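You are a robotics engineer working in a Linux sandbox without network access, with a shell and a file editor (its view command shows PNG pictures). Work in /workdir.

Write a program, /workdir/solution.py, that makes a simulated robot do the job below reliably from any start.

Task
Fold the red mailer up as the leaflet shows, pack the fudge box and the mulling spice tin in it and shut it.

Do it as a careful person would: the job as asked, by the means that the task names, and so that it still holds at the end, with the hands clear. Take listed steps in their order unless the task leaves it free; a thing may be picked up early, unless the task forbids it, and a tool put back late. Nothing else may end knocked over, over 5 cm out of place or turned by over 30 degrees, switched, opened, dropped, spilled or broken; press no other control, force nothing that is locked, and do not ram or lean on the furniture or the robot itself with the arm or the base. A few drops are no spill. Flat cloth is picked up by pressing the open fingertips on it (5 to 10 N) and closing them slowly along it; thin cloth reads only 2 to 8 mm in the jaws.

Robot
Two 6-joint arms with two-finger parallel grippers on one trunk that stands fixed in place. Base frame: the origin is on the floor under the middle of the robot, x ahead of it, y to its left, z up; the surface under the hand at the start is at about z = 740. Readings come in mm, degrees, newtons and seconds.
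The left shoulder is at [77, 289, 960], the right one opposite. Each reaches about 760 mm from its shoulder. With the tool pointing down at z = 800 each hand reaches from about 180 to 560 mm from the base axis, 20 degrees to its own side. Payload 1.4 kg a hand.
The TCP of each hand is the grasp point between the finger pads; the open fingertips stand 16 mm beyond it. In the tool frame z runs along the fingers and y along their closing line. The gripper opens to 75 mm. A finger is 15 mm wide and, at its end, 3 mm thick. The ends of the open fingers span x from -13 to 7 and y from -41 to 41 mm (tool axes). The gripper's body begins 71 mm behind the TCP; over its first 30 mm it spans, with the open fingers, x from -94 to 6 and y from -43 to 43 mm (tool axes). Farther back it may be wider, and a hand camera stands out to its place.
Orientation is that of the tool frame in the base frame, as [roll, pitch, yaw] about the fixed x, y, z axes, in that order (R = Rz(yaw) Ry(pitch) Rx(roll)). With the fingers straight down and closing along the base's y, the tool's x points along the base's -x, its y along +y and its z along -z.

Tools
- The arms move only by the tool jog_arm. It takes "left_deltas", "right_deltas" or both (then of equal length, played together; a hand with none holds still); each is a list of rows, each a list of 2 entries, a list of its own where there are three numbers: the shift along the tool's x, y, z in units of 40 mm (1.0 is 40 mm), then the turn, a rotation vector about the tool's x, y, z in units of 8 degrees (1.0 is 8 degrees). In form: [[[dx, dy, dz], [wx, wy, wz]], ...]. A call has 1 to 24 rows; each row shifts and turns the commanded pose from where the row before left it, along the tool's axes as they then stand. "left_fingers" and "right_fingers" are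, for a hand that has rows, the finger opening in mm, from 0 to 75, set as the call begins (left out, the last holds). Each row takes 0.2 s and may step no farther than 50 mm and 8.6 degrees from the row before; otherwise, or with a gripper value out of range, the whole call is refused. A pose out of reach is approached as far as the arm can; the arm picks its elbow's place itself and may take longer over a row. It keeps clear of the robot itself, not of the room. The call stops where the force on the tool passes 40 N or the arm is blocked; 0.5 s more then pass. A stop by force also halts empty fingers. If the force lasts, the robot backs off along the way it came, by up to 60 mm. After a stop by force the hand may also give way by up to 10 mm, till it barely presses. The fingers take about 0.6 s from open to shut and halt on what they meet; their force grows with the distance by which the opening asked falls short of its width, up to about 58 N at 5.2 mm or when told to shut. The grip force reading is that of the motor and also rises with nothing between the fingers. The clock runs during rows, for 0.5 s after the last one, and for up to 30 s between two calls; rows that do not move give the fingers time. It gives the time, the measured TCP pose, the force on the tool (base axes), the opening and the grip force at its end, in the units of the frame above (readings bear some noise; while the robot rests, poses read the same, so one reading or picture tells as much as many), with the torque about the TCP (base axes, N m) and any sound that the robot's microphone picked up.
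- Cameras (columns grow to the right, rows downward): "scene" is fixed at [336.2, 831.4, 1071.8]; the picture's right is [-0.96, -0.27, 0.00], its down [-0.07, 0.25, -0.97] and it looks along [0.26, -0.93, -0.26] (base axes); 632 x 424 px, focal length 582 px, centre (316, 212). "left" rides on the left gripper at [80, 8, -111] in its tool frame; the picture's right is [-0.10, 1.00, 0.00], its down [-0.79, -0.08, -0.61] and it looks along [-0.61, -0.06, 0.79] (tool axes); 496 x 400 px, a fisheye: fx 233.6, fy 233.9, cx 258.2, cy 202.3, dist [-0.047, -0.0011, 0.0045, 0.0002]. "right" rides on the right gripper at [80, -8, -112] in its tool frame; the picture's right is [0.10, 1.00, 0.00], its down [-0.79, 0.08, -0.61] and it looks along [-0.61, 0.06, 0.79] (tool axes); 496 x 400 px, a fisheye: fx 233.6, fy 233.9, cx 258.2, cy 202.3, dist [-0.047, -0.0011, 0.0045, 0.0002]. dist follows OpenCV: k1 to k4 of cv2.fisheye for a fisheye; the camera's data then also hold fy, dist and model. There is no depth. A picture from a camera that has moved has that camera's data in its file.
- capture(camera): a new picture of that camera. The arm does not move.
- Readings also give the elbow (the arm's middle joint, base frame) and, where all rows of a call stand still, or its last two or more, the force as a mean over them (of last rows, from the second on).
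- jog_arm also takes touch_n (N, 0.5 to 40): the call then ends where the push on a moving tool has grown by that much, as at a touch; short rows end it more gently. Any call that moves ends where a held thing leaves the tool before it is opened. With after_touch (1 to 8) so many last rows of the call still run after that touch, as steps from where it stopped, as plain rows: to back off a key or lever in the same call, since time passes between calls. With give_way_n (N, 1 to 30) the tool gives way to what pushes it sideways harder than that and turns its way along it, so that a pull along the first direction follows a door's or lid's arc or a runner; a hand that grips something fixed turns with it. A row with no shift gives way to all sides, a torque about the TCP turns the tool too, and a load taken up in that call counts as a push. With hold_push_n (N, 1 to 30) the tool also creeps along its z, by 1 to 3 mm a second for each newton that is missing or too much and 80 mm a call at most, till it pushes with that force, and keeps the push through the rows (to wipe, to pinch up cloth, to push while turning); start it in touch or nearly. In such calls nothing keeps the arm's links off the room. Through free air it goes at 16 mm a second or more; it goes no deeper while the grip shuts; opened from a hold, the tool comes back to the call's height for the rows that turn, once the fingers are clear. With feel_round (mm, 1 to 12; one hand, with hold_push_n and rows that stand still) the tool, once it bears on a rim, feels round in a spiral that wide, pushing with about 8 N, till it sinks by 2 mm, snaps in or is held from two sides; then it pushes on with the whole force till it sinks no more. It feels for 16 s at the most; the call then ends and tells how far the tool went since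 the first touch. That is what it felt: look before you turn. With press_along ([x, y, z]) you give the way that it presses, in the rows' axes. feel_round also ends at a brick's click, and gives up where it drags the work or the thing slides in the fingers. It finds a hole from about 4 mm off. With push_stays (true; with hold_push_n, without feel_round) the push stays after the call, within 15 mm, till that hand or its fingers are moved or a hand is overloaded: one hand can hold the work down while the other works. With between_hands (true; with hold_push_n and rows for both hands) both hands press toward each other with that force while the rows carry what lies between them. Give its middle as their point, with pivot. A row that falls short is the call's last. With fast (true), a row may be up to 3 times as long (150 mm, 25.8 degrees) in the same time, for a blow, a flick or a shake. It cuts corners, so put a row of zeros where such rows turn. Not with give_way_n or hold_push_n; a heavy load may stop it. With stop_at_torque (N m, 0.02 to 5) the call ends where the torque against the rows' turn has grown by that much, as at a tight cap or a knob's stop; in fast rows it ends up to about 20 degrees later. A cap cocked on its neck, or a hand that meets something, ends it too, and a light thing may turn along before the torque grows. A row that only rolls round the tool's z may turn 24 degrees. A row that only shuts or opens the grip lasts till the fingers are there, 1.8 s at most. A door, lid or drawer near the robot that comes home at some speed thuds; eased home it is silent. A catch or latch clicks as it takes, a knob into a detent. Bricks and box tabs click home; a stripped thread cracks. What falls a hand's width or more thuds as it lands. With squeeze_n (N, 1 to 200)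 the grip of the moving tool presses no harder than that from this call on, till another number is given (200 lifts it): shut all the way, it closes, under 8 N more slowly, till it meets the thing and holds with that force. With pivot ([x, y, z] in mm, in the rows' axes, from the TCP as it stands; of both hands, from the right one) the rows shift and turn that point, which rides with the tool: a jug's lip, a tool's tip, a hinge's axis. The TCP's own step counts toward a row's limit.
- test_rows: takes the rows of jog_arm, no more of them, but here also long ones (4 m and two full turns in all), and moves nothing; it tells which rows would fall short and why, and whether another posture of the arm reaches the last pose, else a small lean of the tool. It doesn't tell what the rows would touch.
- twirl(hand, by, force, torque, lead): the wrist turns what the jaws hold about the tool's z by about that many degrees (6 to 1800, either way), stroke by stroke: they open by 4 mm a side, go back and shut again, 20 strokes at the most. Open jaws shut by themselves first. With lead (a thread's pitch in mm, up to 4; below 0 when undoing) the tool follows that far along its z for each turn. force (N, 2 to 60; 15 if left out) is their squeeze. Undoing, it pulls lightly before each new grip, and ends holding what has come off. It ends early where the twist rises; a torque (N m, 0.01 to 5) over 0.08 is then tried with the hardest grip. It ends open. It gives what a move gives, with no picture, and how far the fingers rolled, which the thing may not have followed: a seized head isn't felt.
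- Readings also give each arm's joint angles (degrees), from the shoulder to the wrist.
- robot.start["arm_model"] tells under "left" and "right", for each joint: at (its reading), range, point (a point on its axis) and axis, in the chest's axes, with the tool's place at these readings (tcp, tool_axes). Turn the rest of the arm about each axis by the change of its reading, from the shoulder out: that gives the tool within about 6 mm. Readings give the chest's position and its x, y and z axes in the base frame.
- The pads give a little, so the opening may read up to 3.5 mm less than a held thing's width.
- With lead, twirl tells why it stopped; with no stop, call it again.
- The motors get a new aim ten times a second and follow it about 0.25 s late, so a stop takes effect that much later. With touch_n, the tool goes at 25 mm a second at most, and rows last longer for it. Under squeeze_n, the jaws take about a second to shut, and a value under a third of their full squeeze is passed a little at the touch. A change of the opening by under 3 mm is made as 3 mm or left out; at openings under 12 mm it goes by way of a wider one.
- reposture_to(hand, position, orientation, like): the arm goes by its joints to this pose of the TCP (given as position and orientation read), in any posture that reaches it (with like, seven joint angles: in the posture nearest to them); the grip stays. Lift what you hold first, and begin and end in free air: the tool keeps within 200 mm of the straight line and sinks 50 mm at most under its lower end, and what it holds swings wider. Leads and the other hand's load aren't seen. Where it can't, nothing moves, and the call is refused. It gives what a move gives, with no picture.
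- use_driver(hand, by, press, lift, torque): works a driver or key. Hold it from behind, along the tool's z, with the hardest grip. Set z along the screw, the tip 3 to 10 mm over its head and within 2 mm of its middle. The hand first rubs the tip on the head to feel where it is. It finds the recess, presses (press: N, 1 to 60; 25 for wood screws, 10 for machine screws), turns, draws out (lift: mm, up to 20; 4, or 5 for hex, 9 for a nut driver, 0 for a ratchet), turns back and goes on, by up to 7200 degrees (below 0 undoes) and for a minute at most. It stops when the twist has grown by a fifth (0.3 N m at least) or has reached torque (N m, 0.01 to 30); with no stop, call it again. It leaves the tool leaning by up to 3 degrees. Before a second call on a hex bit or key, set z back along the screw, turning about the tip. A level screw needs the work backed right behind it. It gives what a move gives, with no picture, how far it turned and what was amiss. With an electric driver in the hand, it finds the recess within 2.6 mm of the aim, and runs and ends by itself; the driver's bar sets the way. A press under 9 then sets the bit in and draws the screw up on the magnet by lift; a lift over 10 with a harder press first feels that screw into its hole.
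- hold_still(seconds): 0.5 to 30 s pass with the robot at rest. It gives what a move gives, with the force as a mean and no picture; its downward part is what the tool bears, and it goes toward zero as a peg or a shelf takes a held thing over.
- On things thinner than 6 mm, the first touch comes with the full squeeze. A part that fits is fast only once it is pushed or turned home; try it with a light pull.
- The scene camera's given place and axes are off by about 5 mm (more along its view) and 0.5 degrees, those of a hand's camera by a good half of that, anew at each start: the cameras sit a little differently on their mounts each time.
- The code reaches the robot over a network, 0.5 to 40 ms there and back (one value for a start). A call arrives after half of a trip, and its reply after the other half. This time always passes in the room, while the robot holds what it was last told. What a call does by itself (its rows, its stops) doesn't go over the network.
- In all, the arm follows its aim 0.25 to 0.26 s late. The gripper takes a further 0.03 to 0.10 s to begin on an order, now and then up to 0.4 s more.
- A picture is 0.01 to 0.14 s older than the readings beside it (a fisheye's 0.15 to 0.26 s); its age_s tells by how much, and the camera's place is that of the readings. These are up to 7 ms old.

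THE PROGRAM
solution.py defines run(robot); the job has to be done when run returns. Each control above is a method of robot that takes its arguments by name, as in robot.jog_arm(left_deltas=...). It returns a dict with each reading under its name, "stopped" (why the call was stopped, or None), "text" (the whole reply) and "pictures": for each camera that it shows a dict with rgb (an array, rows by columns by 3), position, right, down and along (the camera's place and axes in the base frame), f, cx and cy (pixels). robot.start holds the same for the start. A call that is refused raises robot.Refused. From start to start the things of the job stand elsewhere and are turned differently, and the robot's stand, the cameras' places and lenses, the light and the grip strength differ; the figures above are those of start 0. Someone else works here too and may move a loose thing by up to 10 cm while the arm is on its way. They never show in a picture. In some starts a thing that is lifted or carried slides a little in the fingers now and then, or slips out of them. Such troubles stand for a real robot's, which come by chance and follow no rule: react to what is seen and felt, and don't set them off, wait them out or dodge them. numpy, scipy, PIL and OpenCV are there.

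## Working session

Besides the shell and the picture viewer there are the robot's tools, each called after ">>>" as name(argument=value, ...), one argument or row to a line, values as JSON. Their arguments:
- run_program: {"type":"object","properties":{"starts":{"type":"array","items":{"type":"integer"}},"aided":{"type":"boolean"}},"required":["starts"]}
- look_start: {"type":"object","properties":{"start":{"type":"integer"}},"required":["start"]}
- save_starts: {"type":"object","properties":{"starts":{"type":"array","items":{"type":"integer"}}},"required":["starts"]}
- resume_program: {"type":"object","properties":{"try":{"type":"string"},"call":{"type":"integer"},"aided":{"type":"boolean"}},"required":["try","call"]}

Start 0 reads:
time: 0.0
left_position: [313.7, 115.9, 975.8]
left_orientation: [179.9, 0.4, 179.7]
left_wrist_force: [0.2, -0.2, -0.6]
left_torque: [-0.04, 0.0, -0.02]
left_width: 75.0
left_grip_force: 0.1
left_joint angles: [31.9, 16.9, 0.0, 86.0, 76.8, 90.3, 31.7]
left_elbow: [142.0, 249.1, 1213.1]
right_position: [263.6, -459.9, 986.6]
right_orientation: [-179.1, 0.1, 179.7]
right_wrist_force: [-0.1, 1.7, -0.2]
right_torque: [-0.06, -0.01, -0.03]
right_width: 75.0
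right_grip_force: 0.0
right_joint angles: [-32.5, 4.4, 0.0, 98.5, 76.5, 90.7, -32.2]
right_elbow: [94.0, -322.0, 1223.1]
chest position: [0.0, -0.2, 959.9]
chest axes: [[1.0, -0.0002, 0.0], [0.0002, 1.0, 0.0], [0.0, 0.0, 1.0]]
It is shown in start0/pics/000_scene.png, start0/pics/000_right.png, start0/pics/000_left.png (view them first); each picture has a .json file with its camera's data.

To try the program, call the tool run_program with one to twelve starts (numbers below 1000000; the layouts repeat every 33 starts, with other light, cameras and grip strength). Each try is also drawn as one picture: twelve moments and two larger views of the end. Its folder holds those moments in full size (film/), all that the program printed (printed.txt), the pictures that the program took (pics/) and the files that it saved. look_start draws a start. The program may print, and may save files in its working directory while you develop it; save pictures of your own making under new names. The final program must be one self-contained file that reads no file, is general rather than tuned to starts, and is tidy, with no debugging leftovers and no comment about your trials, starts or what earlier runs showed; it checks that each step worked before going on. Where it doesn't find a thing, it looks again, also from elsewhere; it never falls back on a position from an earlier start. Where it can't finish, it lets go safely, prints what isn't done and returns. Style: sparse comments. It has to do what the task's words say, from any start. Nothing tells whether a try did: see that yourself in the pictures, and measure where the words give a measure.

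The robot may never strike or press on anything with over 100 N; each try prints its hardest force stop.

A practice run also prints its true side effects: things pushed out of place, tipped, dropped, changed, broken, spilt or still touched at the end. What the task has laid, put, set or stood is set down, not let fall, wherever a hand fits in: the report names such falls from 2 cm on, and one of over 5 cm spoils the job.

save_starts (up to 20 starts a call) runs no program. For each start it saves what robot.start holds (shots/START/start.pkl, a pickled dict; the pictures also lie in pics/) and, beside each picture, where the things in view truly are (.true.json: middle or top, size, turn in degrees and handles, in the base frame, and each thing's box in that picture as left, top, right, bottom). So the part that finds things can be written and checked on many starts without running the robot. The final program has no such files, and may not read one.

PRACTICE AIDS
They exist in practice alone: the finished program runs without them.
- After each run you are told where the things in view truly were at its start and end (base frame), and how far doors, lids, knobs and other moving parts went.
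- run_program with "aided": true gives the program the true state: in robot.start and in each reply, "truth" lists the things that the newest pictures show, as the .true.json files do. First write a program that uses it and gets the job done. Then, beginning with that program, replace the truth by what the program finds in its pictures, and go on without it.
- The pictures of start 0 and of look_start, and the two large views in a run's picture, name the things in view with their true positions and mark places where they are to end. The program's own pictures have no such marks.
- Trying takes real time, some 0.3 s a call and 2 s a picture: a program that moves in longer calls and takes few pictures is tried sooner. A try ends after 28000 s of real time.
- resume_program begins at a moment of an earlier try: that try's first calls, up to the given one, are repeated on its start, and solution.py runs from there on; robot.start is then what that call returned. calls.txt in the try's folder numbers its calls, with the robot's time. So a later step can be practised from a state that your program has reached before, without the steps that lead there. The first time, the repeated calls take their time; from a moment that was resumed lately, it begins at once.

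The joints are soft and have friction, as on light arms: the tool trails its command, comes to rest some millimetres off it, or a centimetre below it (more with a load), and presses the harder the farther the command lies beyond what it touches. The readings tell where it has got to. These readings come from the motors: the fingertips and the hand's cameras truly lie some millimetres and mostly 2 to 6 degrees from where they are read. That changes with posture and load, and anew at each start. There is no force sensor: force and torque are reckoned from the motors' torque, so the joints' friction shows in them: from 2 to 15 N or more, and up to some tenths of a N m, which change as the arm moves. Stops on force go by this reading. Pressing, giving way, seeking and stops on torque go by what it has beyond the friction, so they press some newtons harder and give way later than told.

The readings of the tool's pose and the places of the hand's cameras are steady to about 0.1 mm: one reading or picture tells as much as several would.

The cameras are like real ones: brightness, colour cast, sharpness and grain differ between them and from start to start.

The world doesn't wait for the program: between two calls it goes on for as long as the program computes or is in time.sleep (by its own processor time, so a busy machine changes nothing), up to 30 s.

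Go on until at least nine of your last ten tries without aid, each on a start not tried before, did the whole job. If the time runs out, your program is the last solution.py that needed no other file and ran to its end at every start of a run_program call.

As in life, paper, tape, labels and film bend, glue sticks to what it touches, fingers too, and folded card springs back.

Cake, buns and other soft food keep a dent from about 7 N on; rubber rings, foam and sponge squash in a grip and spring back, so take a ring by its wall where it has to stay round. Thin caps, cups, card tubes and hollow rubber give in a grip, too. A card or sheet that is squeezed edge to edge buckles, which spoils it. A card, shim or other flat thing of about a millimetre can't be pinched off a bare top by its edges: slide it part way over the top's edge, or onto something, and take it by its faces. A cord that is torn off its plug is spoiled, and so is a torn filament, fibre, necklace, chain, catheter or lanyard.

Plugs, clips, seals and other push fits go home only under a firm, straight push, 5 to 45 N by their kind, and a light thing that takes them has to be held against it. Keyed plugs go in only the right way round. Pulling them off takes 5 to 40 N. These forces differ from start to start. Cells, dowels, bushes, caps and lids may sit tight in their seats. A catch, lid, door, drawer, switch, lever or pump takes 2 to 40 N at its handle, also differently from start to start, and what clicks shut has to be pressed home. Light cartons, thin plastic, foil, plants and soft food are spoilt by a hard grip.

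```bash
cd /workdir; ls -laR . | head -50; cat start0/pics/*.json; nproc; free -g; python3 -c "import cv2, scipy, numpy; print(cv2.__version__, scipy.__version__, numpy.__version__)"
```

```text
.:
total 16
drwxr-xr-x  4 agent agent 4096 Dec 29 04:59 .
drwxr-xr-x 22 root  root  4096 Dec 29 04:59 ..
drwxr-xr-x  2 agent agent 4096 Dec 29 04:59 pics
drwxr-xr-x  3 agent agent 4096 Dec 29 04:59 start0

./pics:
total 8
drwxr-xr-x 2 agent agent 4096 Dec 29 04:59 .
drwxr-xr-x 4 agent agent 4096 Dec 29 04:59 ..

./start0:
total 12
drwxr-xr-x 3 agent agent 4096 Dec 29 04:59 .
drwxr-xr-x 4 agent agent 4096 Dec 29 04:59 ..
drwxr-xr-x 2 agent agent 4096 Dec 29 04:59 pics

./start0/pics:
total 968
drwxr-xr-x 2 agent agent   4096 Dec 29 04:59 .
drwxr-xr-x 3 agent agent   4096 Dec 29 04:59 ..
-rw-r--r-- 1 agent agent    271 Jan  1  1970 000_left.json
-rw-r--r-- 1 agent agent 325565 Jan  1  1970 000_left.png
-rw-r--r-- 1 agent agent    274 Jan  1  1970 000_right.json
-rw-r--r-- 1 agent agent 264800 Jan  1  1970 000_right.png
-rw-r--r-- 1 agent agent    194 Jan  1  1970 000_scene.json
-rw-r--r-- 1 agent agent 376528 Jan  1  1970 000_scene.png
{"position": [232.3, 123.2, 1087.1], "right": [0.1021, 0.9948, 0.0025], "down": [0.7812, -0.0817, 0.619], "along": [0.616, -0.0612, -0.7854], "f": 233.6, "cx": 258.2, "cy": 202.3, "fy": 233.9, "dist": [-0.047, -0.0011, 0.0045, 0.0002], "model": "fisheye", "age_s": 0.243}{"position": [183.6, -466.0, 1098.2], "right": [-0.0923, 0.9956, -0.0154], "down": [0.7853, 0.0823, 0.6137], "along": [0.6122, 0.0447, -0.7894], "f": 233.6, "cx": 258.2, "cy": 202.3, "fy": 233.9, "dist": [-0.047, -0.0011, 0.0045, 0.0002], "model": "fisheye", "age_s": 0.255}{"position": [336.2, 831.4, 1071.8], "right": [-0.964, -0.266, 0.0], "down": [-0.068, 0.2465, -0.9667], "along":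 [0.2571, -0.9319, -0.2558], "f": 582.5, "cx": 316.0, "cy": 212.0, "age_s": 0.035}2
               total        used        free      shared  buff/cache   available
Mem:               3           0           3           0           0           3
Swap:              0           0           0
4.12.0 1.16.1 2.3.5
```

View /workdir/start0/pics/000_scene.png

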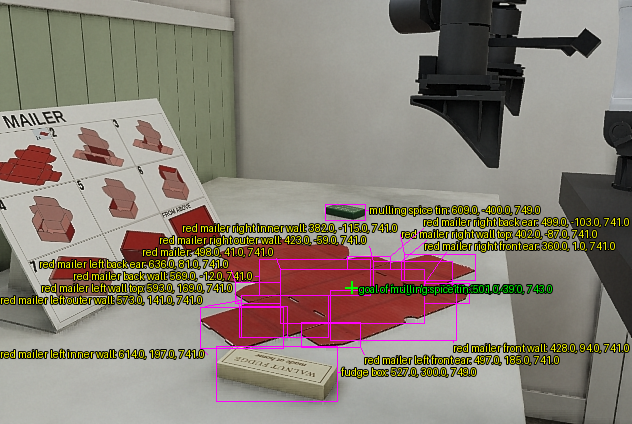

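View /workdir/start0/pics/000_right.png

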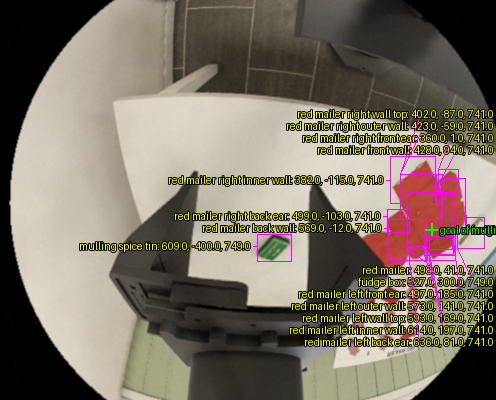

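View /workdir/start0/pics/000_left.png

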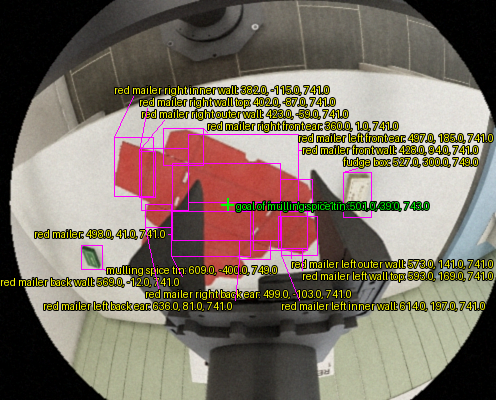

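>>> save_starts(
  starts=[0,1,2,3,4,5,6,7,8,9,10,11,12,13,14,15,16,17,18,19],
)

```text
shots/0: start.pkl, pics/000_scene.true.json, pics/000_right.true.json, pics/000_left.true.json
shots/1: start.pkl, pics/000_scene.true.json, pics/000_right.true.json, pics/000_left.true.json
shots/2: start.pkl, pics/000_scene.true.json, pics/000_right.true.json, pics/000_left.true.json
shots/3: start.pkl, pics/000_scene.true.json, pics/000_right.true.json, pics/000_left.true.json
shots/4: start.pkl, pics/000_scene.true.json, pics/000_right.true.json, pics/000_left.true.json
shots/5: start.pkl, pics/000_scene.true.json, pics/000_right.true.json, pics/000_left.true.json
shots/6: start.pkl, pics/000_scene.true.json, pics/000_right.true.json, pics/000_left.true.json
shots/7: start.pkl, pics/000_scene.true.json, pics/000_right.true.json, pics/000_left.true.json
shots/8: start.pkl, pics/000_scene.true.json, pics/000_right.true.json, pics/000_left.true.json
shots/9: start.pkl, pics/000_scene.true.json, pics/000_right.true.json, pics/000_left.true.json
shots/10: start.pkl, pics/000_scene.true.json, pics/000_right.true.json, pics/000_left.true.json
shots/11: start.pkl, pics/000_scene.true.json, pics/000_right.true.json, pics/000_left.true.json
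shots/12: start.pkl, pics/000_scene.true.json, pics/000_right.true.json, pics/000_left.true.json
shots/13: start.pkl, pics/000_scene.true.json, pics/000_right.true.json, pics/000_left.true.json
shots/14: start.pkl, pics/000_scene.true.json, pics/000_right.true.json, pics/000_left.true.json
shots/15: start.pkl, pics/000_scene.true.json, pics/000_right.true.json, pics/000_left.true.json
shots/16: start.pkl, pics/000_scene.true.json, pics/000_right.true.json, pics/000_left.true.json
shots/17: start.pkl, pics/000_scene.true.json, pics/000_right.true.json, pics/000_left.true.json
shots/18: start.pkl, pics/000_scene.true.json, pics/000_right.true.json, pics/000_left.true.json
shots/19: start.pkl, pics/000_scene.true.json, pics/000_right.true.json, pics/000_left.true.json
```

```bash
cd /workdir; ls -R shots | head -30; ls pics | head -20; for f in shots/0/pics/*.true.json shots/0/*.true.json; do echo $f; cat $f; echo; done
```

```text
shots:
0
1
10
11
12
13
14
15
16
17
18
19
2
3
4
5
6
7
8
9

shots/0:
pics
start.pkl

shots/0/pics:
000_left.json
000_left.png
000_left.true.json
shots/0/pics/000_left.true.json
{"time_s": 0.0, "things": [{"name": "red mailer", "centre": [498.0, 41.0, 741.0], "size": [186.0, 113.0, 3.0], "yaw": -127.0, "tilt": 0, "foot_top_z": [740.0, 743.0], "box": [172, 163, 280, 240]}, {"name": "fudge box", "centre": [527.0, 300.0, 749.0], "size": [125.0, 42.0, 18.0], "yaw": -6.0, "tilt": 0, "foot_top_z": [740.0, 758.0], "box": [343, 172, 371, 217]}, {"name": "red mailer inside", "top": [501.0, 39.0, 743.0], "size": [142.0, 86.0], "yaw": -127.0}, {"name": "mulling spice tin", "centre": [609.0, -400.0, 749.0], "size": [80.0, 48.0, 18.0], "yaw": 157.0, "tilt": 0, "foot_top_z": [740.0, 758.0], "box": [81, 245, 102, 269]}, {"name": "red mailer front wall", "centre":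 [428.0, 94.0, 741.0], "moves": "turns", "axis": [0.6, 0.8, 0.0], "pivot": [453.0, 75.0, 741.0], "now": 0.0, "shut_open": [90.0, 0.0], "box": [188, 134, 298, 202]}, {"name": "red mailer right front ear", "centre": [360.0, 1.0, 741.0], "handles": [[351.0, -17.0, 741.0]], "moves": "turns", "axis": [-0.8, 0.6, 0.0], "pivot": [373.0, 22.0, 741.0], "now": -0.0, "shut_open": [90.0, 0.0], "box": [163, 128, 203, 165]}, {"name": "red mailer left front ear", "centre": [497.0, 185.0, 741.0], "handles": [[512.0, 198.0, 741.0]], "moves": "turns", "axis": [0.8, -0.6, 0.0], "pivot": [480.0, 166.0, 741.0], "now": -0.0, "shut_open": [90.0, 0.0], "box": [280, 179, 312, 211]}, {"name": "red mailer right outer wall", "centre": [423.0, -59.0, 741.0], "moves": "turns", "axis": [-0.8, 0.6, 0.0], "pivot": [442.0, -34.0, 741.0], "now": -0.0, "shut_open": [90.0, 0.0], "box": [141, 148, 188, 210]}, {"name": "red mailer right wall top", "centre": [402.0, -87.0, 741.0], "moves": "turns", "axis": [-0.8, 0.6, 0.0], "pivot": [404.0, -84.0, 741.0], "now": 0.0, "shut_open": [90.0, 0.0], "box": [139, 151, 155, 197]}, {"name": "red mailer right inner wall", "centre": [382.0, -115.0, 741.0], "handles": [[368.0, -133.0, 741.0]], "moves": "turns", "axis": [-0.8, 0.6, 0.0], "pivot": [400.0, -90.0, 741.0], "now": 0.0, "shut_open": [90.0, 0.0], "box": [114, 137, 153, 196]}, {"name": "red mailer left outer wall", "centre": [573.0, 141.0, 741.0], "moves": "turns", "axis": [0.8, -0.6, 0.0], "pivot": [554.0, 116.0, 741.0], "now": -0.0, "shut_open": [90.0, 0.0], "box": [253, 204, 307, 250]}, {"name": "red mailer left wall top", "centre": [593.0, 169.0, 741.0], "moves": "turns", "axis": [0.8, -0.6, 0.0], "pivot": [591.0, 166.0, 741.0], "now": 0.0, "shut_open": [90.0, 0.0], "box": [278, 216, 307, 248]}, {"name": "red mailer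 back wall", "centre": [569.0, -12.0, 741.0], "moves": "turns", "axis": [-0.6, -0.8, 0.0], "pivot": [543.0, 7.0, 741.0], "now": -0.0, "shut_open": [90.0, 0.0], "box": [171, 211, 250, 256]}, {"name": "red mailer right back ear", "centre": [499.0, -103.0, 741.0], "handles": [[484.0, -116.0, 741.0]], "moves": "turns", "axis": [-0.8, 0.6, 0.0], "pivot": [515.0, -84.0, 741.0], "now": 0.0, "shut_open": [90.0, 0.0], "box": [145, 204, 171, 227]}, {"name": "red mailer left inner wall", "centre": [614.0, 197.0, 741.0], "handles": [[628.0, 215.0, 741.0]], "moves": "turns", "axis": [0.8, -0.6, 0.0], "pivot": [595.0, 172.0, 741.0], "now": 0.0, "shut_open": [90.0, 0.0], "box": [281, 216, 317, 255]}, {"name": "red mailer left back ear", "centre": [636.0, 81.0, 741.0], "handles": [[645.0, 99.0, 741.0]], "moves": "turns", "axis": [0.8, -0.6, 0.0], "pivot": [623.0, 60.0, 741.0], "now": 0.0, "shut_open": [90.0, 0.0], "box": [239, 240, 270, 259]}]}
shots/0/pics/000_right.true.json
{"time_s": 0.0, "things": [{"name": "red mailer", "centre": [498.0, 41.0, 741.0], "size": [186.0, 113.0, 3.0], "yaw": -127.0, "tilt": 0, "foot_top_z": [740.0, 743.0], "box": [407, 192, 452, 249]}, {"name": "fudge box", "centre": [527.0, 300.0, 749.0], "size": [125.0, 42.0, 18.0], "yaw": -6.0, "tilt": 0, "foot_top_z": [740.0, 758.0], "box": [457, 217, 484, 248]}, {"name": "red mailer inside", "top": [501.0, 39.0, 743.0], "size": [142.0, 86.0], "yaw": -127.0}, {"name": "mulling spice tin", "centre": [609.0, -400.0, 749.0], "size": [80.0, 48.0, 18.0], "yaw": 157.0, "tilt": 0, "foot_top_z": [740.0, 758.0], "box": [257, 234, 291, 261]}, {"name": "red mailer front wall", "centre": [428.0, 94.0, 741.0], "moves": "turns", "axis": [0.6, 0.8, 0.0], "pivot": [453.0, 75.0, 741.0], "now": 0.0, "shut_open": [90.0, 0.0], "box":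 [441, 178, 465, 227]}, {"name": "red mailer right front ear", "centre": [360.0, 1.0, 741.0], "handles": [[351.0, -17.0, 741.0]], "moves": "turns", "axis": [-0.8, 0.6, 0.0], "pivot": [373.0, 22.0, 741.0], "now": -0.0, "shut_open": [90.0, 0.0], "box": [438, 169, 458, 194]}, {"name": "red mailer left front ear", "centre": [497.0, 185.0, 741.0], "handles": [[512.0, 198.0, 741.0]], "moves": "turns", "axis": [0.8, -0.6, 0.0], "pivot": [480.0, 166.0, 741.0], "now": -0.0, "shut_open": [90.0, 0.0], "box": [452, 215, 466, 233]}, {"name": "red mailer right outer wall", "centre": [423.0, -59.0, 741.0], "moves": "turns", "axis": [-0.8, 0.6, 0.0], "pivot": [442.0, -34.0, 741.0], "now": -0.0, "shut_open": [90.0, 0.0], "box": [400, 174, 442, 219]}, {"name": "red mailer right wall top", "centre": [402.0, -87.0, 741.0], "moves": "turns", "axis": [-0.8, 0.6, 0.0], "pivot": [404.0, -84.0, 741.0], "now": 0.0, "shut_open": [90.0, 0.0], "box": [400, 174, 436, 205]}, {"name": "red mailer right inner wall", "centre": [382.0, -115.0, 741.0], "handles": [[368.0, -133.0, 741.0]], "moves": "turns", "axis": [-0.8, 0.6, 0.0], "pivot": [400.0, -90.0, 741.0], "now": 0.0, "shut_open": [90.0, 0.0], "box": [390, 156, 435, 203]}, {"name": "red mailer left outer wall", "centre": [573.0, 141.0, 741.0], "moves": "turns", "axis": [0.8, -0.6, 0.0], "pivot": [554.0, 116.0, 741.0], "now": -0.0, "shut_open": [90.0, 0.0], "box": [424, 227, 455, 255]}, {"name": "red mailer left wall top", "centre": [593.0, 169.0, 741.0], "moves": "turns", "axis": [0.8, -0.6, 0.0], "pivot": [591.0, 166.0, 741.0], "now": 0.0, "shut_open": [90.0, 0.0], "box": [429, 236, 453, 254]}, {"name": "red mailer back wall", "centre": [569.0, -12.0, 741.0], "moves": "turns", "axis": [-0.6, -0.8, 0.0], "pivot": [543.0, 7.0, 741.0], "now": -0.0, "shut_open":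 [90.0, 0.0], "box": [388, 219, 426, 260]}, {"name": "red mailer right back ear", "centre": [499.0, -103.0, 741.0], "handles": [[484.0, -116.0, 741.0]], "moves": "turns", "axis": [-0.8, 0.6, 0.0], "pivot": [515.0, -84.0, 741.0], "now": 0.0, "shut_open": [90.0, 0.0], "box": [387, 209, 409, 232]}, {"name": "red mailer left inner wall", "centre": [614.0, 197.0, 741.0], "handles": [[628.0, 215.0, 741.0]], "moves": "turns", "axis": [0.8, -0.6, 0.0], "pivot": [595.0, 172.0, 741.0], "now": 0.0, "shut_open": [90.0, 0.0], "box": [429, 236, 455, 260]}, {"name": "red mailer left back ear", "centre": [636.0, 81.0, 741.0], "handles": [[645.0, 99.0, 741.0]], "moves": "turns", "axis": [0.8, -0.6, 0.0], "pivot": [623.0, 60.0, 741.0], "now": 0.0, "shut_open": [90.0, 0.0], "box": [409, 246, 427, 260]}]}
shots/0/pics/000_scene.true.json
{"time_s": 0.0, "things": [{"name": "red mailer", "centre": [498.0, 41.0, 741.0], "size": [186.0, 113.0, 3.0], "yaw": -127.0, "tilt": 0, "foot_top_z": [740.0, 743.0], "box": [280, 269, 424, 323]}, {"name": "fudge box", "centre": [527.0, 300.0, 749.0], "size": [125.0, 42.0, 18.0], "yaw": -6.0, "tilt": 0, "foot_top_z": [740.0, 758.0], "box": [216, 346, 337, 401]}, {"name": "red mailer inside", "top": [501.0, 39.0, 743.0], "size": [142.0, 86.0], "yaw": -127.0}, {"name": "mulling spice tin", "centre": [609.0, -400.0, 749.0], "size": [80.0, 48.0, 18.0], "yaw": 157.0, "tilt": 0, "foot_top_z": [740.0, 758.0], "box": [325, 204, 365, 220]}, {"name": "red mailer front wall", "centre": [428.0, 94.0, 741.0], "moves": "turns", "axis": [0.6, 0.8, 0.0], "pivot": [453.0, 75.0, 741.0], "now": 0.0, "shut_open": [90.0, 0.0], "box": [330, 290, 456, 340]}, {"name": "red mailer right front ear", "centre": [360.0, 1.0, 741.0], "handles": [[351.0, -17.0, 741.0]], "moves": "turns",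 "axis": [-0.8, 0.6, 0.0], "pivot": [373.0, 22.0, 741.0], "now": -0.0, "shut_open": [90.0, 0.0], "box": [424, 283, 469, 303]}, {"name": "red mailer left front ear", "centre": [497.0, 185.0, 741.0], "handles": [[512.0, 198.0, 741.0]], "moves": "turns", "axis": [0.8, -0.6, 0.0], "pivot": [480.0, 166.0, 741.0], "now": -0.0, "shut_open": [90.0, 0.0], "box": [301, 322, 360, 347]}, {"name": "red mailer right outer wall", "centre": [423.0, -59.0, 741.0], "moves": "turns", "axis": [-0.8, 0.6, 0.0], "pivot": [442.0, -34.0, 741.0], "now": -0.0, "shut_open": [90.0, 0.0], "box": [373, 261, 452, 290]}, {"name": "red mailer right wall top", "centre": [402.0, -87.0, 741.0], "moves": "turns", "axis": [-0.8, 0.6, 0.0], "pivot": [404.0, -84.0, 741.0], "now": 0.0, "shut_open": [90.0, 0.0], "box": [401, 261, 452, 280]}, {"name": "red mailer right inner wall", "centre": [382.0, -115.0, 741.0], "handles": [[368.0, -133.0, 741.0]], "moves": "turns", "axis": [-0.8, 0.6, 0.0], "pivot": [400.0, -90.0, 741.0], "now": 0.0, "shut_open": [90.0, 0.0], "box": [404, 254, 475, 280]}, {"name": "red mailer left outer wall", "centre": [573.0, 141.0, 741.0], "moves": "turns", "axis": [0.8, -0.6, 0.0], "pivot": [554.0, 116.0, 741.0], "now": -0.0, "shut_open": [90.0, 0.0], "box": [241, 295, 328, 337]}, {"name": "red mailer left wall top", "centre": [593.0, 169.0, 741.0], "moves": "turns", "axis": [0.8, -0.6, 0.0], "pivot": [591.0, 166.0, 741.0], "now": 0.0, "shut_open": [90.0, 0.0], "box": [239, 306, 287, 337]}, {"name": "red mailer back wall", "centre": [569.0, -12.0, 741.0], "moves": "turns", "axis": [-0.6, -0.8, 0.0], "pivot": [543.0, 7.0, 741.0], "now": -0.0, "shut_open": [90.0, 0.0], "box": [259, 259, 370, 295]}, {"name": "red mailer right back ear", "centre": [499.0, -103.0, 741.0], "handles": [[484.0, -116.0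, 741.0]], "moves": "turns", "axis": [-0.8, 0.6, 0.0], "pivot": [515.0, -84.0, 741.0], "now": 0.0, "shut_open": [90.0, 0.0], "box": [347, 256, 390, 269]}, {"name": "red mailer left inner wall", "centre": [614.0, 197.0, 741.0], "handles": [[628.0, 215.0, 741.0]], "moves": "turns", "axis": [0.8, -0.6, 0.0], "pivot": [595.0, 172.0, 741.0], "now": 0.0, "shut_open": [90.0, 0.0], "box": [200, 307, 283, 348]}, {"name": "red mailer left back ear", "centre": [636.0, 81.0, 741.0], "handles": [[645.0, 99.0, 741.0]], "moves": "turns", "axis": [0.8, -0.6, 0.0], "pivot": [623.0, 60.0, 741.0], "now": 0.0, "shut_open": [90.0, 0.0], "box": [235, 282, 280, 303]}]}
shots/0/*.true.json
cat: 'shots/0/*.true.json': No such file or directory
```

```bash
cd /workdir; mkdir -p dev; python3 -c "
import pickle, json
s=pickle.load(open('shots/0/start.pkl','rb'))
for k,v in s.items():
    if k!='pictures': print(k, repr(v)[:2500])
print({k:{a:(b if a!='rgb' else b.shape) for a,b in v.items()} for k,v in s['pictures'].items()})
from PIL import Image
im=Image.open('shots/0/pics/000_scene.png').crop((0,90,230,340)).resize((1150,1250),Image.LANCZOS); im.save('dev/a.png')
for i in range(20):
    d={}
    for c in ['left','right','scene']:
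        for t in json.load(open(f'shots/{i}/pics/000_{c}.true.json'))['things']: d[t['name']]=t
    s=pickle.load(open(f'shots/{i}/start.pkl','rb'))
    print(i,[(n,d[n].get('centre',d[n].get('top')),d[n]['size'],d[n]['yaw']) for n in d if 'size' in d[n] and 'inside' not in n], s['chest position'] if 'chest position' in s else '')
"
```

```text
stopped None
text 'time: 0.0\nleft_position: [313.7, 115.9, 975.8]\nleft_orientation: [179.9, 0.4, 179.7]\nleft_wrist_force: [0.2, -0.2, -0.6]\nleft_torque: [-0.04, 0.0, -0.02]\nleft_width: 75.0\nleft_grip_force: 0.1\nleft_joint angles: [31.9, 16.9, 0.0, 86.0, 76.8, 90.3, 31.7]\nleft_elbow: [142.0, 249.1, 1213.1]\nright_position: [263.6, -459.9, 986.6]\nright_orientation: [-179.1, 0.1, 179.7]\nright_wrist_force: [-0.1, 1.7, -0.2]\nright_torque: [-0.06, -0.01, -0.03]\nright_width: 75.0\nright_grip_force: 0.0\nright_joint angles: [-32.5, 4.4, 0.0, 98.5, 76.5, 90.7, -32.2]\nright_elbow: [94.0, -322.0, 1223.1]\nchest position: [0.0, -0.2, 959.9]\nchest axes: [[1.0, -0.0002, 0.0], [0.0002, 1.0, 0.0], [0.0, 0.0, 1.0]]'
time 0.0
left_position [313.7, 115.9, 975.8]
left_orientation [179.9, 0.4, 179.7]
left_wrist_force [0.2, -0.2, -0.6]
left_torque [-0.04, 0.0, -0.02]
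left_width 75.0
left_grip_force 0.1
left_joint angles [31.9, 16.9, 0.0, 86.0, 76.8, 90.3, 31.7]
left_elbow [142.0, 249.1, 1213.1]
right_position [263.6, -459.9, 986.6]
right_orientation [-179.1, 0.1, 179.7]
right_wrist_force [-0.1, 1.7, -0.2]
right_torque [-0.06, -0.01, -0.03]
right_width 75.0
right_grip_force 0.0
right_joint angles [-32.5, 4.4, 0.0, 98.5, 76.5, 90.7, -32.2]
right_elbow [94.0, -322.0, 1223.1]
chest position [0.0, -0.2, 959.9]
chest axes [[1.0, -0.0002, 0.0], [0.0002, 1.0, 0.0], [0.0, 0.0, 1.0]]
arm_model {'left': {'at': [31.9, 16.92, 0.0, 86.0, 76.78, 90.3, 31.65], 'range': [[-148.0, 173.0], [-88.0, 118.0], [0.0, 0.0], [2.0, 175.0], [-88.0, 88.0], [2.0, 178.0], [-118.0, 118.0]], 'point': [[60.0, 300.0, -40.9], [77.0, 289.4, 0.0], [77.0, 289.4, 0.0], [142.2, 248.8, 252.6], [356.3, 115.6, 256.3], [390.2, 94.5, 182.5], [356.9, 115.4, 147.0]], 'axis': [[0.0, 0.0, -1.0], [0.5284, 0.849, 0.0], [0.0, 0.0, 0.0], [0.5284, 0.849, 0.0], [0.5284, 0.849, 0.0], [0.849, -0.5284, 0.0054], [-0.0073, -0.0016, 1.0]], 'slides': [False, False, False, False, False, False, False], 'tcp': [313.9, 115.8, 15.7], 'tool_axes': [[-1.0, 0.0042, -0.0073], [0.0042, 1.0, 0.0016], [0.0073, 0.0016, -1.0]]}, 'right': {'at': [-32.48, 4.4, 0.0, 98.5, 76.53, 90.69, -32.2], 'range': [[-148.0, 173.0], [-88.0, 118.0], [0.0, 0.0], [2.0, 175.0], [-88.0, 88.0], [2.0, 178.0], [-118.0, 118.0]], 'point': [[60.0, -300.0, -40.9], [76.9, -310.7, 0.0], [76.9, -310.7, 0.0], [94.0, -321.6, 263.2], [306.7, -457.0, 267.0], [340.7, -478.7, 193.4], [307.4, -458.0, 157.7]], 'axis': [[0.0, 0.0, 1.0], [0.537, 0.8436, 0.0], [0.0, 0.0, 0.0], [0.537, 0.8436, 0.0], [0.537, 0.8436, 0.0], [-0.8435, 0.537, -0.0098], [0.0018, -0.0154, -0.9999]], 'slides': [False, False, False, False, False, False, False], 'tcp': [263.6, -459.8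, 26.6], 'tool_axes': [[-1.0, 0.0049, -0.0019], [0.005, 0.9999, -0.0153], [0.0018, -0.0154, -0.9999]]}}
{'scene': {'position': array([ 336.2,  831.4, 1071.8]), 'right': array([-0.964, -0.266,  0.   ]), 'down': array([-0.068 ,  0.2465, -0.9667]), 'along': array([ 0.2571, -0.9319, -0.2558]), 'f': 582.5, 'cx': 316.0, 'cy': 212.0, 'age_s': 0.035, 'rgb': (424, 632, 3)}, 'right': {'position': array([ 183.6, -466. , 1098.2]), 'right': array([-0.0923,  0.9956, -0.0154]), 'down': array([0.7853, 0.0823, 0.6137]), 'along': array([ 0.6122,  0.0447, -0.7894]), 'f': 233.6, 'cx': 258.2, 'cy': 202.3, 'fy': 233.9, 'dist': array([-0.047 , -0.0011,  0.0045,  0.0002]), 'model': 'fisheye', 'age_s': 0.255, 'rgb': (400, 496, 3)}, 'left': {'position': array([ 232.3,  123.2, 1087.1]), 'right': array([0.1021, 0.9948, 0.0025]), 'down': array([ 0.7812, -0.0817,  0.619 ]), 'along': array([ 0.616 , -0.0612, -0.7854]), 'f': 233.6, 'cx': 258.2, 'cy': 202.3, 'fy': 233.9, 'dist': array([-0.047 , -0.0011,  0.0045,  0.0002]), 'model': 'fisheye', 'age_s': 0.243, 'rgb': (400, 496, 3)}}
0 [('red mailer', [498.0, 41.0, 741.0], [186.0, 113.0, 3.0], -127.0), ('fudge box', [527.0, 300.0, 749.0], [125.0, 42.0, 18.0], -6.0), ('mulling spice tin', [609.0, -400.0, 749.0], [80.0, 48.0, 18.0], 157.0)] [0.0, -0.2, 959.9]
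1 [('red mailer', [428.0, 37.0, 741.0], [186.0, 113.0, 3.0], -15.0), ('fudge box', [311.0, 364.0, 749.0], [125.0, 42.0, 18.0], -174.0), ('mulling spice tin', [390.0, -237.0, 749.0], [80.0, 48.0, 18.0], -66.0)] [-0.1, -0.0, 960.0]
2 [('red mailer', [394.0, 55.0, 741.0], [186.0, 113.0, 3.0], -88.0), ('fudge box', [485.0, 322.0, 749.0], [125.0, 42.0, 18.0], 28.0), ('mulling spice tin', [320.0, -296.0, 749.0], [80.0, 48.0, 18.0], -126.0)] [0.0, 0.1, 960.2]
3 [('red mailer', [446.0, 32.0, 741.0], [186.0, 113.0, 3.0], -70.0), ('fudge box', [530.0, 288.0, 749.0], [125.0, 42.0, 18.0], 11.0), ('mulling spice tin', [420.0, -378.0, 749.0], [80.0, 48.0, 18.0], 51.0)] [-0.1, 0.0, 960.1]
4 [('red mailer', [490.0, 75.0, 741.0], [186.0, 113.0, 3.0], 66.0), ('fudge box', [467.0, 414.0, 749.0], [125.0, 42.0, 18.0], 127.0), ('mulling spice tin', [602.0, -286.0, 749.0], [80.0, 48.0, 18.0], -37.0)] [-0.1, 0.1, 960.0]
5 [('red mailer', [306.0, -35.0, 741.0], [186.0, 113.0, 3.0], -109.0), ('fudge box', [405.0, 353.0, 749.0], [125.0, 42.0, 18.0], -28.0), ('mulling spice tin', [578.0, -286.0, 749.0], [80.0, 48.0, 18.0], 71.0)] [-0.1, -0.1, 959.9]
6 [('red mailer', [288.0, 59.0, 741.0], [186.0, 113.0, 3.0], -86.0), ('fudge box', [373.0, 435.0, 749.0], [125.0, 42.0, 18.0], -78.0), ('mulling spice tin', [477.0, -138.0, 749.0], [80.0, 48.0, 18.0], -43.0)] [-0.0, 0.1, 960.0]
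7 [('red mailer', [457.0, -36.0, 741.0], [186.0, 113.0, 3.0], -147.0), ('fudge box', [559.0, 350.0, 749.0], [125.0, 42.0, 18.0], -71.0), ('mulling spice tin', [435.0, -352.0, 749.0], [80.0, 48.0, 18.0], 8.0)] [-0.1, -0.1, 960.0]
8 [('red mailer', [389.0, 14.0, 741.0], [186.0, 113.0, 3.0], -95.0), ('fudge box', [399.0, 395.0, 749.0], [125.0, 42.0, 18.0], 141.0), ('mulling spice tin', [526.0, -218.0, 749.0], [80.0, 48.0, 18.0], -51.0)] [-0.0, 0.2, 960.2]
9 [('red mailer', [363.0, -49.0, 741.0], [186.0, 113.0, 3.0], -92.0), ('fudge box', [559.0, 157.0, 749.0], [125.0, 42.0, 18.0], 28.0), ('mulling spice tin', [495.0, -272.0, 749.0], [80.0, 48.0, 18.0], 85.0)] [0.1, 0.1, 959.9]
10 [('red mailer', [248.0, -20.0, 741.0], [186.0, 113.0, 3.0], -66.0), ('fudge box', [334.0, 311.0, 749.0], [125.0, 42.0, 18.0], 59.0), ('mulling spice tin', [588.0, -215.0, 749.0], [80.0, 48.0, 18.0], 12.0)] [0.0, -0.1, 960.1]
11 [('red mailer', [434.0, -18.0, 741.0], [186.0, 113.0, 3.0], 97.0), ('fudge box', [654.0, 241.0, 749.0], [125.0, 42.0, 18.0], 110.0), ('mulling spice tin', [601.0, -340.0, 749.0], [80.0, 48.0, 18.0], 121.0)] [0.0, 0.1, 960.1]
12 [('red mailer', [420.0, 40.0, 741.0], [186.0, 113.0, 3.0], -130.0), ('fudge box', [536.0, 361.0, 749.0], [125.0, 42.0, 18.0], -18.0), ('mulling spice tin', [438.0, -259.0, 749.0], [80.0, 48.0, 18.0], 118.0)] [0.0, -0.1, 960.1]
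13 [('red mailer', [406.0, 78.0, 741.0], [186.0, 113.0, 3.0], -74.0), ('fudge box', [277.0, 409.0, 749.0], [125.0, 42.0, 18.0], -10.0), ('mulling spice tin', [468.0, -221.0, 749.0], [80.0, 48.0, 18.0], 7.0)] [0.0, 0.2, 960.1]
14 [('red mailer', [438.0, -72.0, 741.0], [186.0, 113.0, 3.0], -73.0), ('fudge box', [408.0, 343.0, 749.0], [125.0, 42.0, 18.0], -82.0), ('mulling spice tin', [352.0, -353.0, 749.0], [80.0, 48.0, 18.0], 19.0)] [-0.0, 0.0, 960.0]
15 [('red mailer', [435.0, -56.0, 741.0], [186.0, 113.0, 3.0], -91.0), ('fudge box', [579.0, 220.0, 749.0], [125.0, 42.0, 18.0], 36.0), ('mulling spice tin', [390.0, -390.0, 749.0], [80.0, 48.0, 18.0], 119.0)] [0.0, 0.1, 959.9]
16 [('red mailer', [288.0, 16.0, 741.0], [186.0, 113.0, 3.0], -71.0), ('fudge box', [371.0, 303.0, 749.0], [125.0, 42.0, 18.0], 10.0), ('mulling spice tin', [404.0, -293.0, 749.0], [80.0, 48.0, 18.0], -68.0)] [0.1, -0.1, 959.9]
17 [('red mailer', [406.0, -27.0, 741.0], [186.0, 113.0, 3.0], -52.0), ('fudge box', [382.0, 317.0, 749.0], [125.0, 42.0, 18.0], 80.0), ('mulling spice tin', [506.0, -385.0, 749.0], [80.0, 48.0, 18.0], 130.0)] [-0.1, 0.0, 960.0]
18 [('red mailer', [416.0, 15.0, 741.0], [186.0, 113.0, 3.0], 114.0), ('fudge box', [670.0, 291.0, 749.0], [125.0, 42.0, 18.0], 177.0), ('mulling spice tin', [621.0, -313.0, 749.0], [80.0, 48.0, 18.0], -75.0)] [0.1, -0.2, 960.1]
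19 [('red mailer', [333.0, 66.0, 741.0], [186.0, 113.0, 3.0], -84.0), ('fudge box', [272.0, 343.0, 749.0], [125.0, 42.0, 18.0], -165.0), ('mulling spice tin', [518.0, -111.0, 749.0], [80.0, 48.0, 18.0], -170.0)] [-0.2, 0.0, 960.1]
```

View /workdir/dev/a.png

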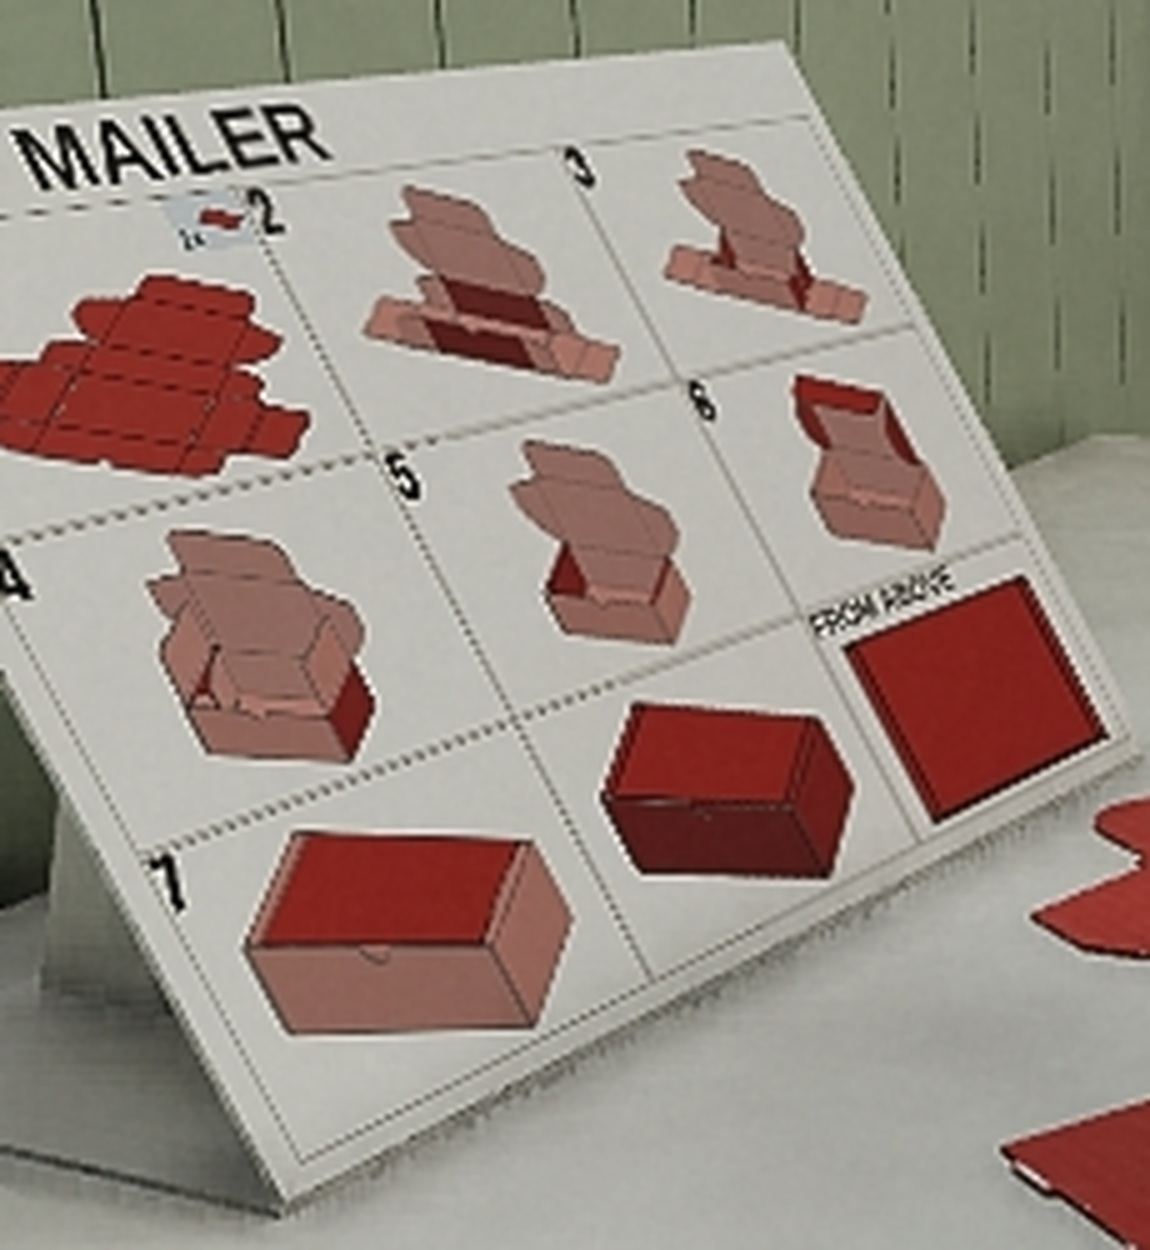

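>>> save_starts(
  starts=[20,21,22,23,24,25,26,27,28,29,30,31,32],
)

```text
shots/20: start.pkl, pics/000_scene.true.json, pics/000_right.true.json, pics/000_left.true.json
shots/21: start.pkl, pics/000_scene.true.json, pics/000_right.true.json, pics/000_left.true.json
shots/22: start.pkl, pics/000_scene.true.json, pics/000_right.true.json, pics/000_left.true.json
shots/23: start.pkl, pics/000_scene.true.json, pics/000_right.true.json, pics/000_left.true.json
shots/24: start.pkl, pics/000_scene.true.json, pics/000_right.true.json, pics/000_left.true.json
shots/25: start.pkl, pics/000_scene.true.json, pics/000_right.true.json, pics/000_left.true.json
shots/26: start.pkl, pics/000_scene.true.json, pics/000_right.true.json, pics/000_left.true.json
shots/27: start.pkl, pics/000_scene.true.json, pics/000_right.true.json, pics/000_left.true.json
shots/28: start.pkl, pics/000_scene.true.json, pics/000_right.true.json, pics/000_left.true.json
shots/29: start.pkl, pics/000_scene.true.json, pics/000_right.true.json, pics/000_left.true.json
shots/30: start.pkl, pics/000_scene.true.json, pics/000_right.true.json, pics/000_left.true.json
shots/31: start.pkl, pics/000_scene.true.json, pics/000_right.true.json, pics/000_left.true.json
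shots/32: start.pkl, pics/000_scene.true.json, pics/000_right.true.json, pics/000_left.true.json
```

```bash
cd /workdir; cat > dev/mont.py <<'E'
import sys
from PIL import Image, ImageDraw
def mont(files, out, cols=4, size=(474,318), labels=None):
    rows=(len(files)+cols-1)//cols
    M=Image.new('RGB',(cols*size[0],rows*size[1]))
    for i,f in enumerate(files):
        im=(Image.open(f) if isinstance(f,str) else f).convert('RGB').resize(size,Image.LANCZOS)
        ImageDraw.Draw(im).text((3,3),labels[i] if labels else str(i),fill=(255,255,0))
        M.paste(im,((i%cols)*size[0],(i//cols)*size[1]))
    M.save(out)
E
python3 -c "
import sys; sys.path.insert(0,'dev')
from mont import mont
mont([f'shots/{i}/pics/000_scene.png' for i in range(16)],'dev/a.png')
import json,pickle
for i in range(33):
    d={}
    for c in ['left','right','scene']:
        for t in json.load(open(f'shots/{i}/pics/000_{c}.true.json'))['things']: d[t['name']]=t
    s=pickle.load(open(f'shots/{i}/start.pkl','rb'))
    if i>=20: print(i,[(n,d[n].get('centre',d[n].get('top')),d[n]['yaw']) for n in d if 'size' in d[n] and 'inside' not in n])
    print('   ',i,d['red mailer']['yaw'], 'front', d['red mailer front wall']['pivot'],'back',d['red mailer back wall']['pivot'], s['pictures']['scene']['position'], len(d), s['left_position'], s['right_position'])
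print(list(d))
"
```

```text
    0 -127.0 front [453.0, 75.0, 741.0] back [543.0, 7.0, 741.0] [ 336.2  831.4 1071.8] 16 [313.7, 115.9, 975.8] [263.6, -459.9, 986.6]
    1 -15.0 front [413.0, -18.0, 741.0] back [443.0, 91.0, 741.0] [  -7.6  810.3 1065.3] 16 [333.1, 211.1, 952.0] [319.8, -100.4, 953.0]
    2 -88.0 front [338.0, 53.0, 741.0] back [451.0, 57.0, 741.0] [ -24.9 1213.7 1248.5] 16 [246.4, 482.4, 1021.4] [308.0, -129.0, 952.0]
    3 -70.0 front [393.0, 12.0, 741.0] back [499.0, 52.0, 741.0] [  55.1  868.2 1052.7] 16 [263.5, 466.0, 990.5] [295.8, -154.6, 1007.4]Traceback (most recent call last):
  File "<string>", line 12, in <module>
    print('   ',i,d['red mailer']['yaw'], 'front', d['red mailer front wall']['pivot'],'back',d['red mailer back wall']['pivot'], s['pictures']['scene']['position'], len(d), s['left_position'], s['right_position'])
                                                   ~^^^^^^^^^^^^^^^^^^^^^^^^^
KeyError: 'red mailer front wall'
```

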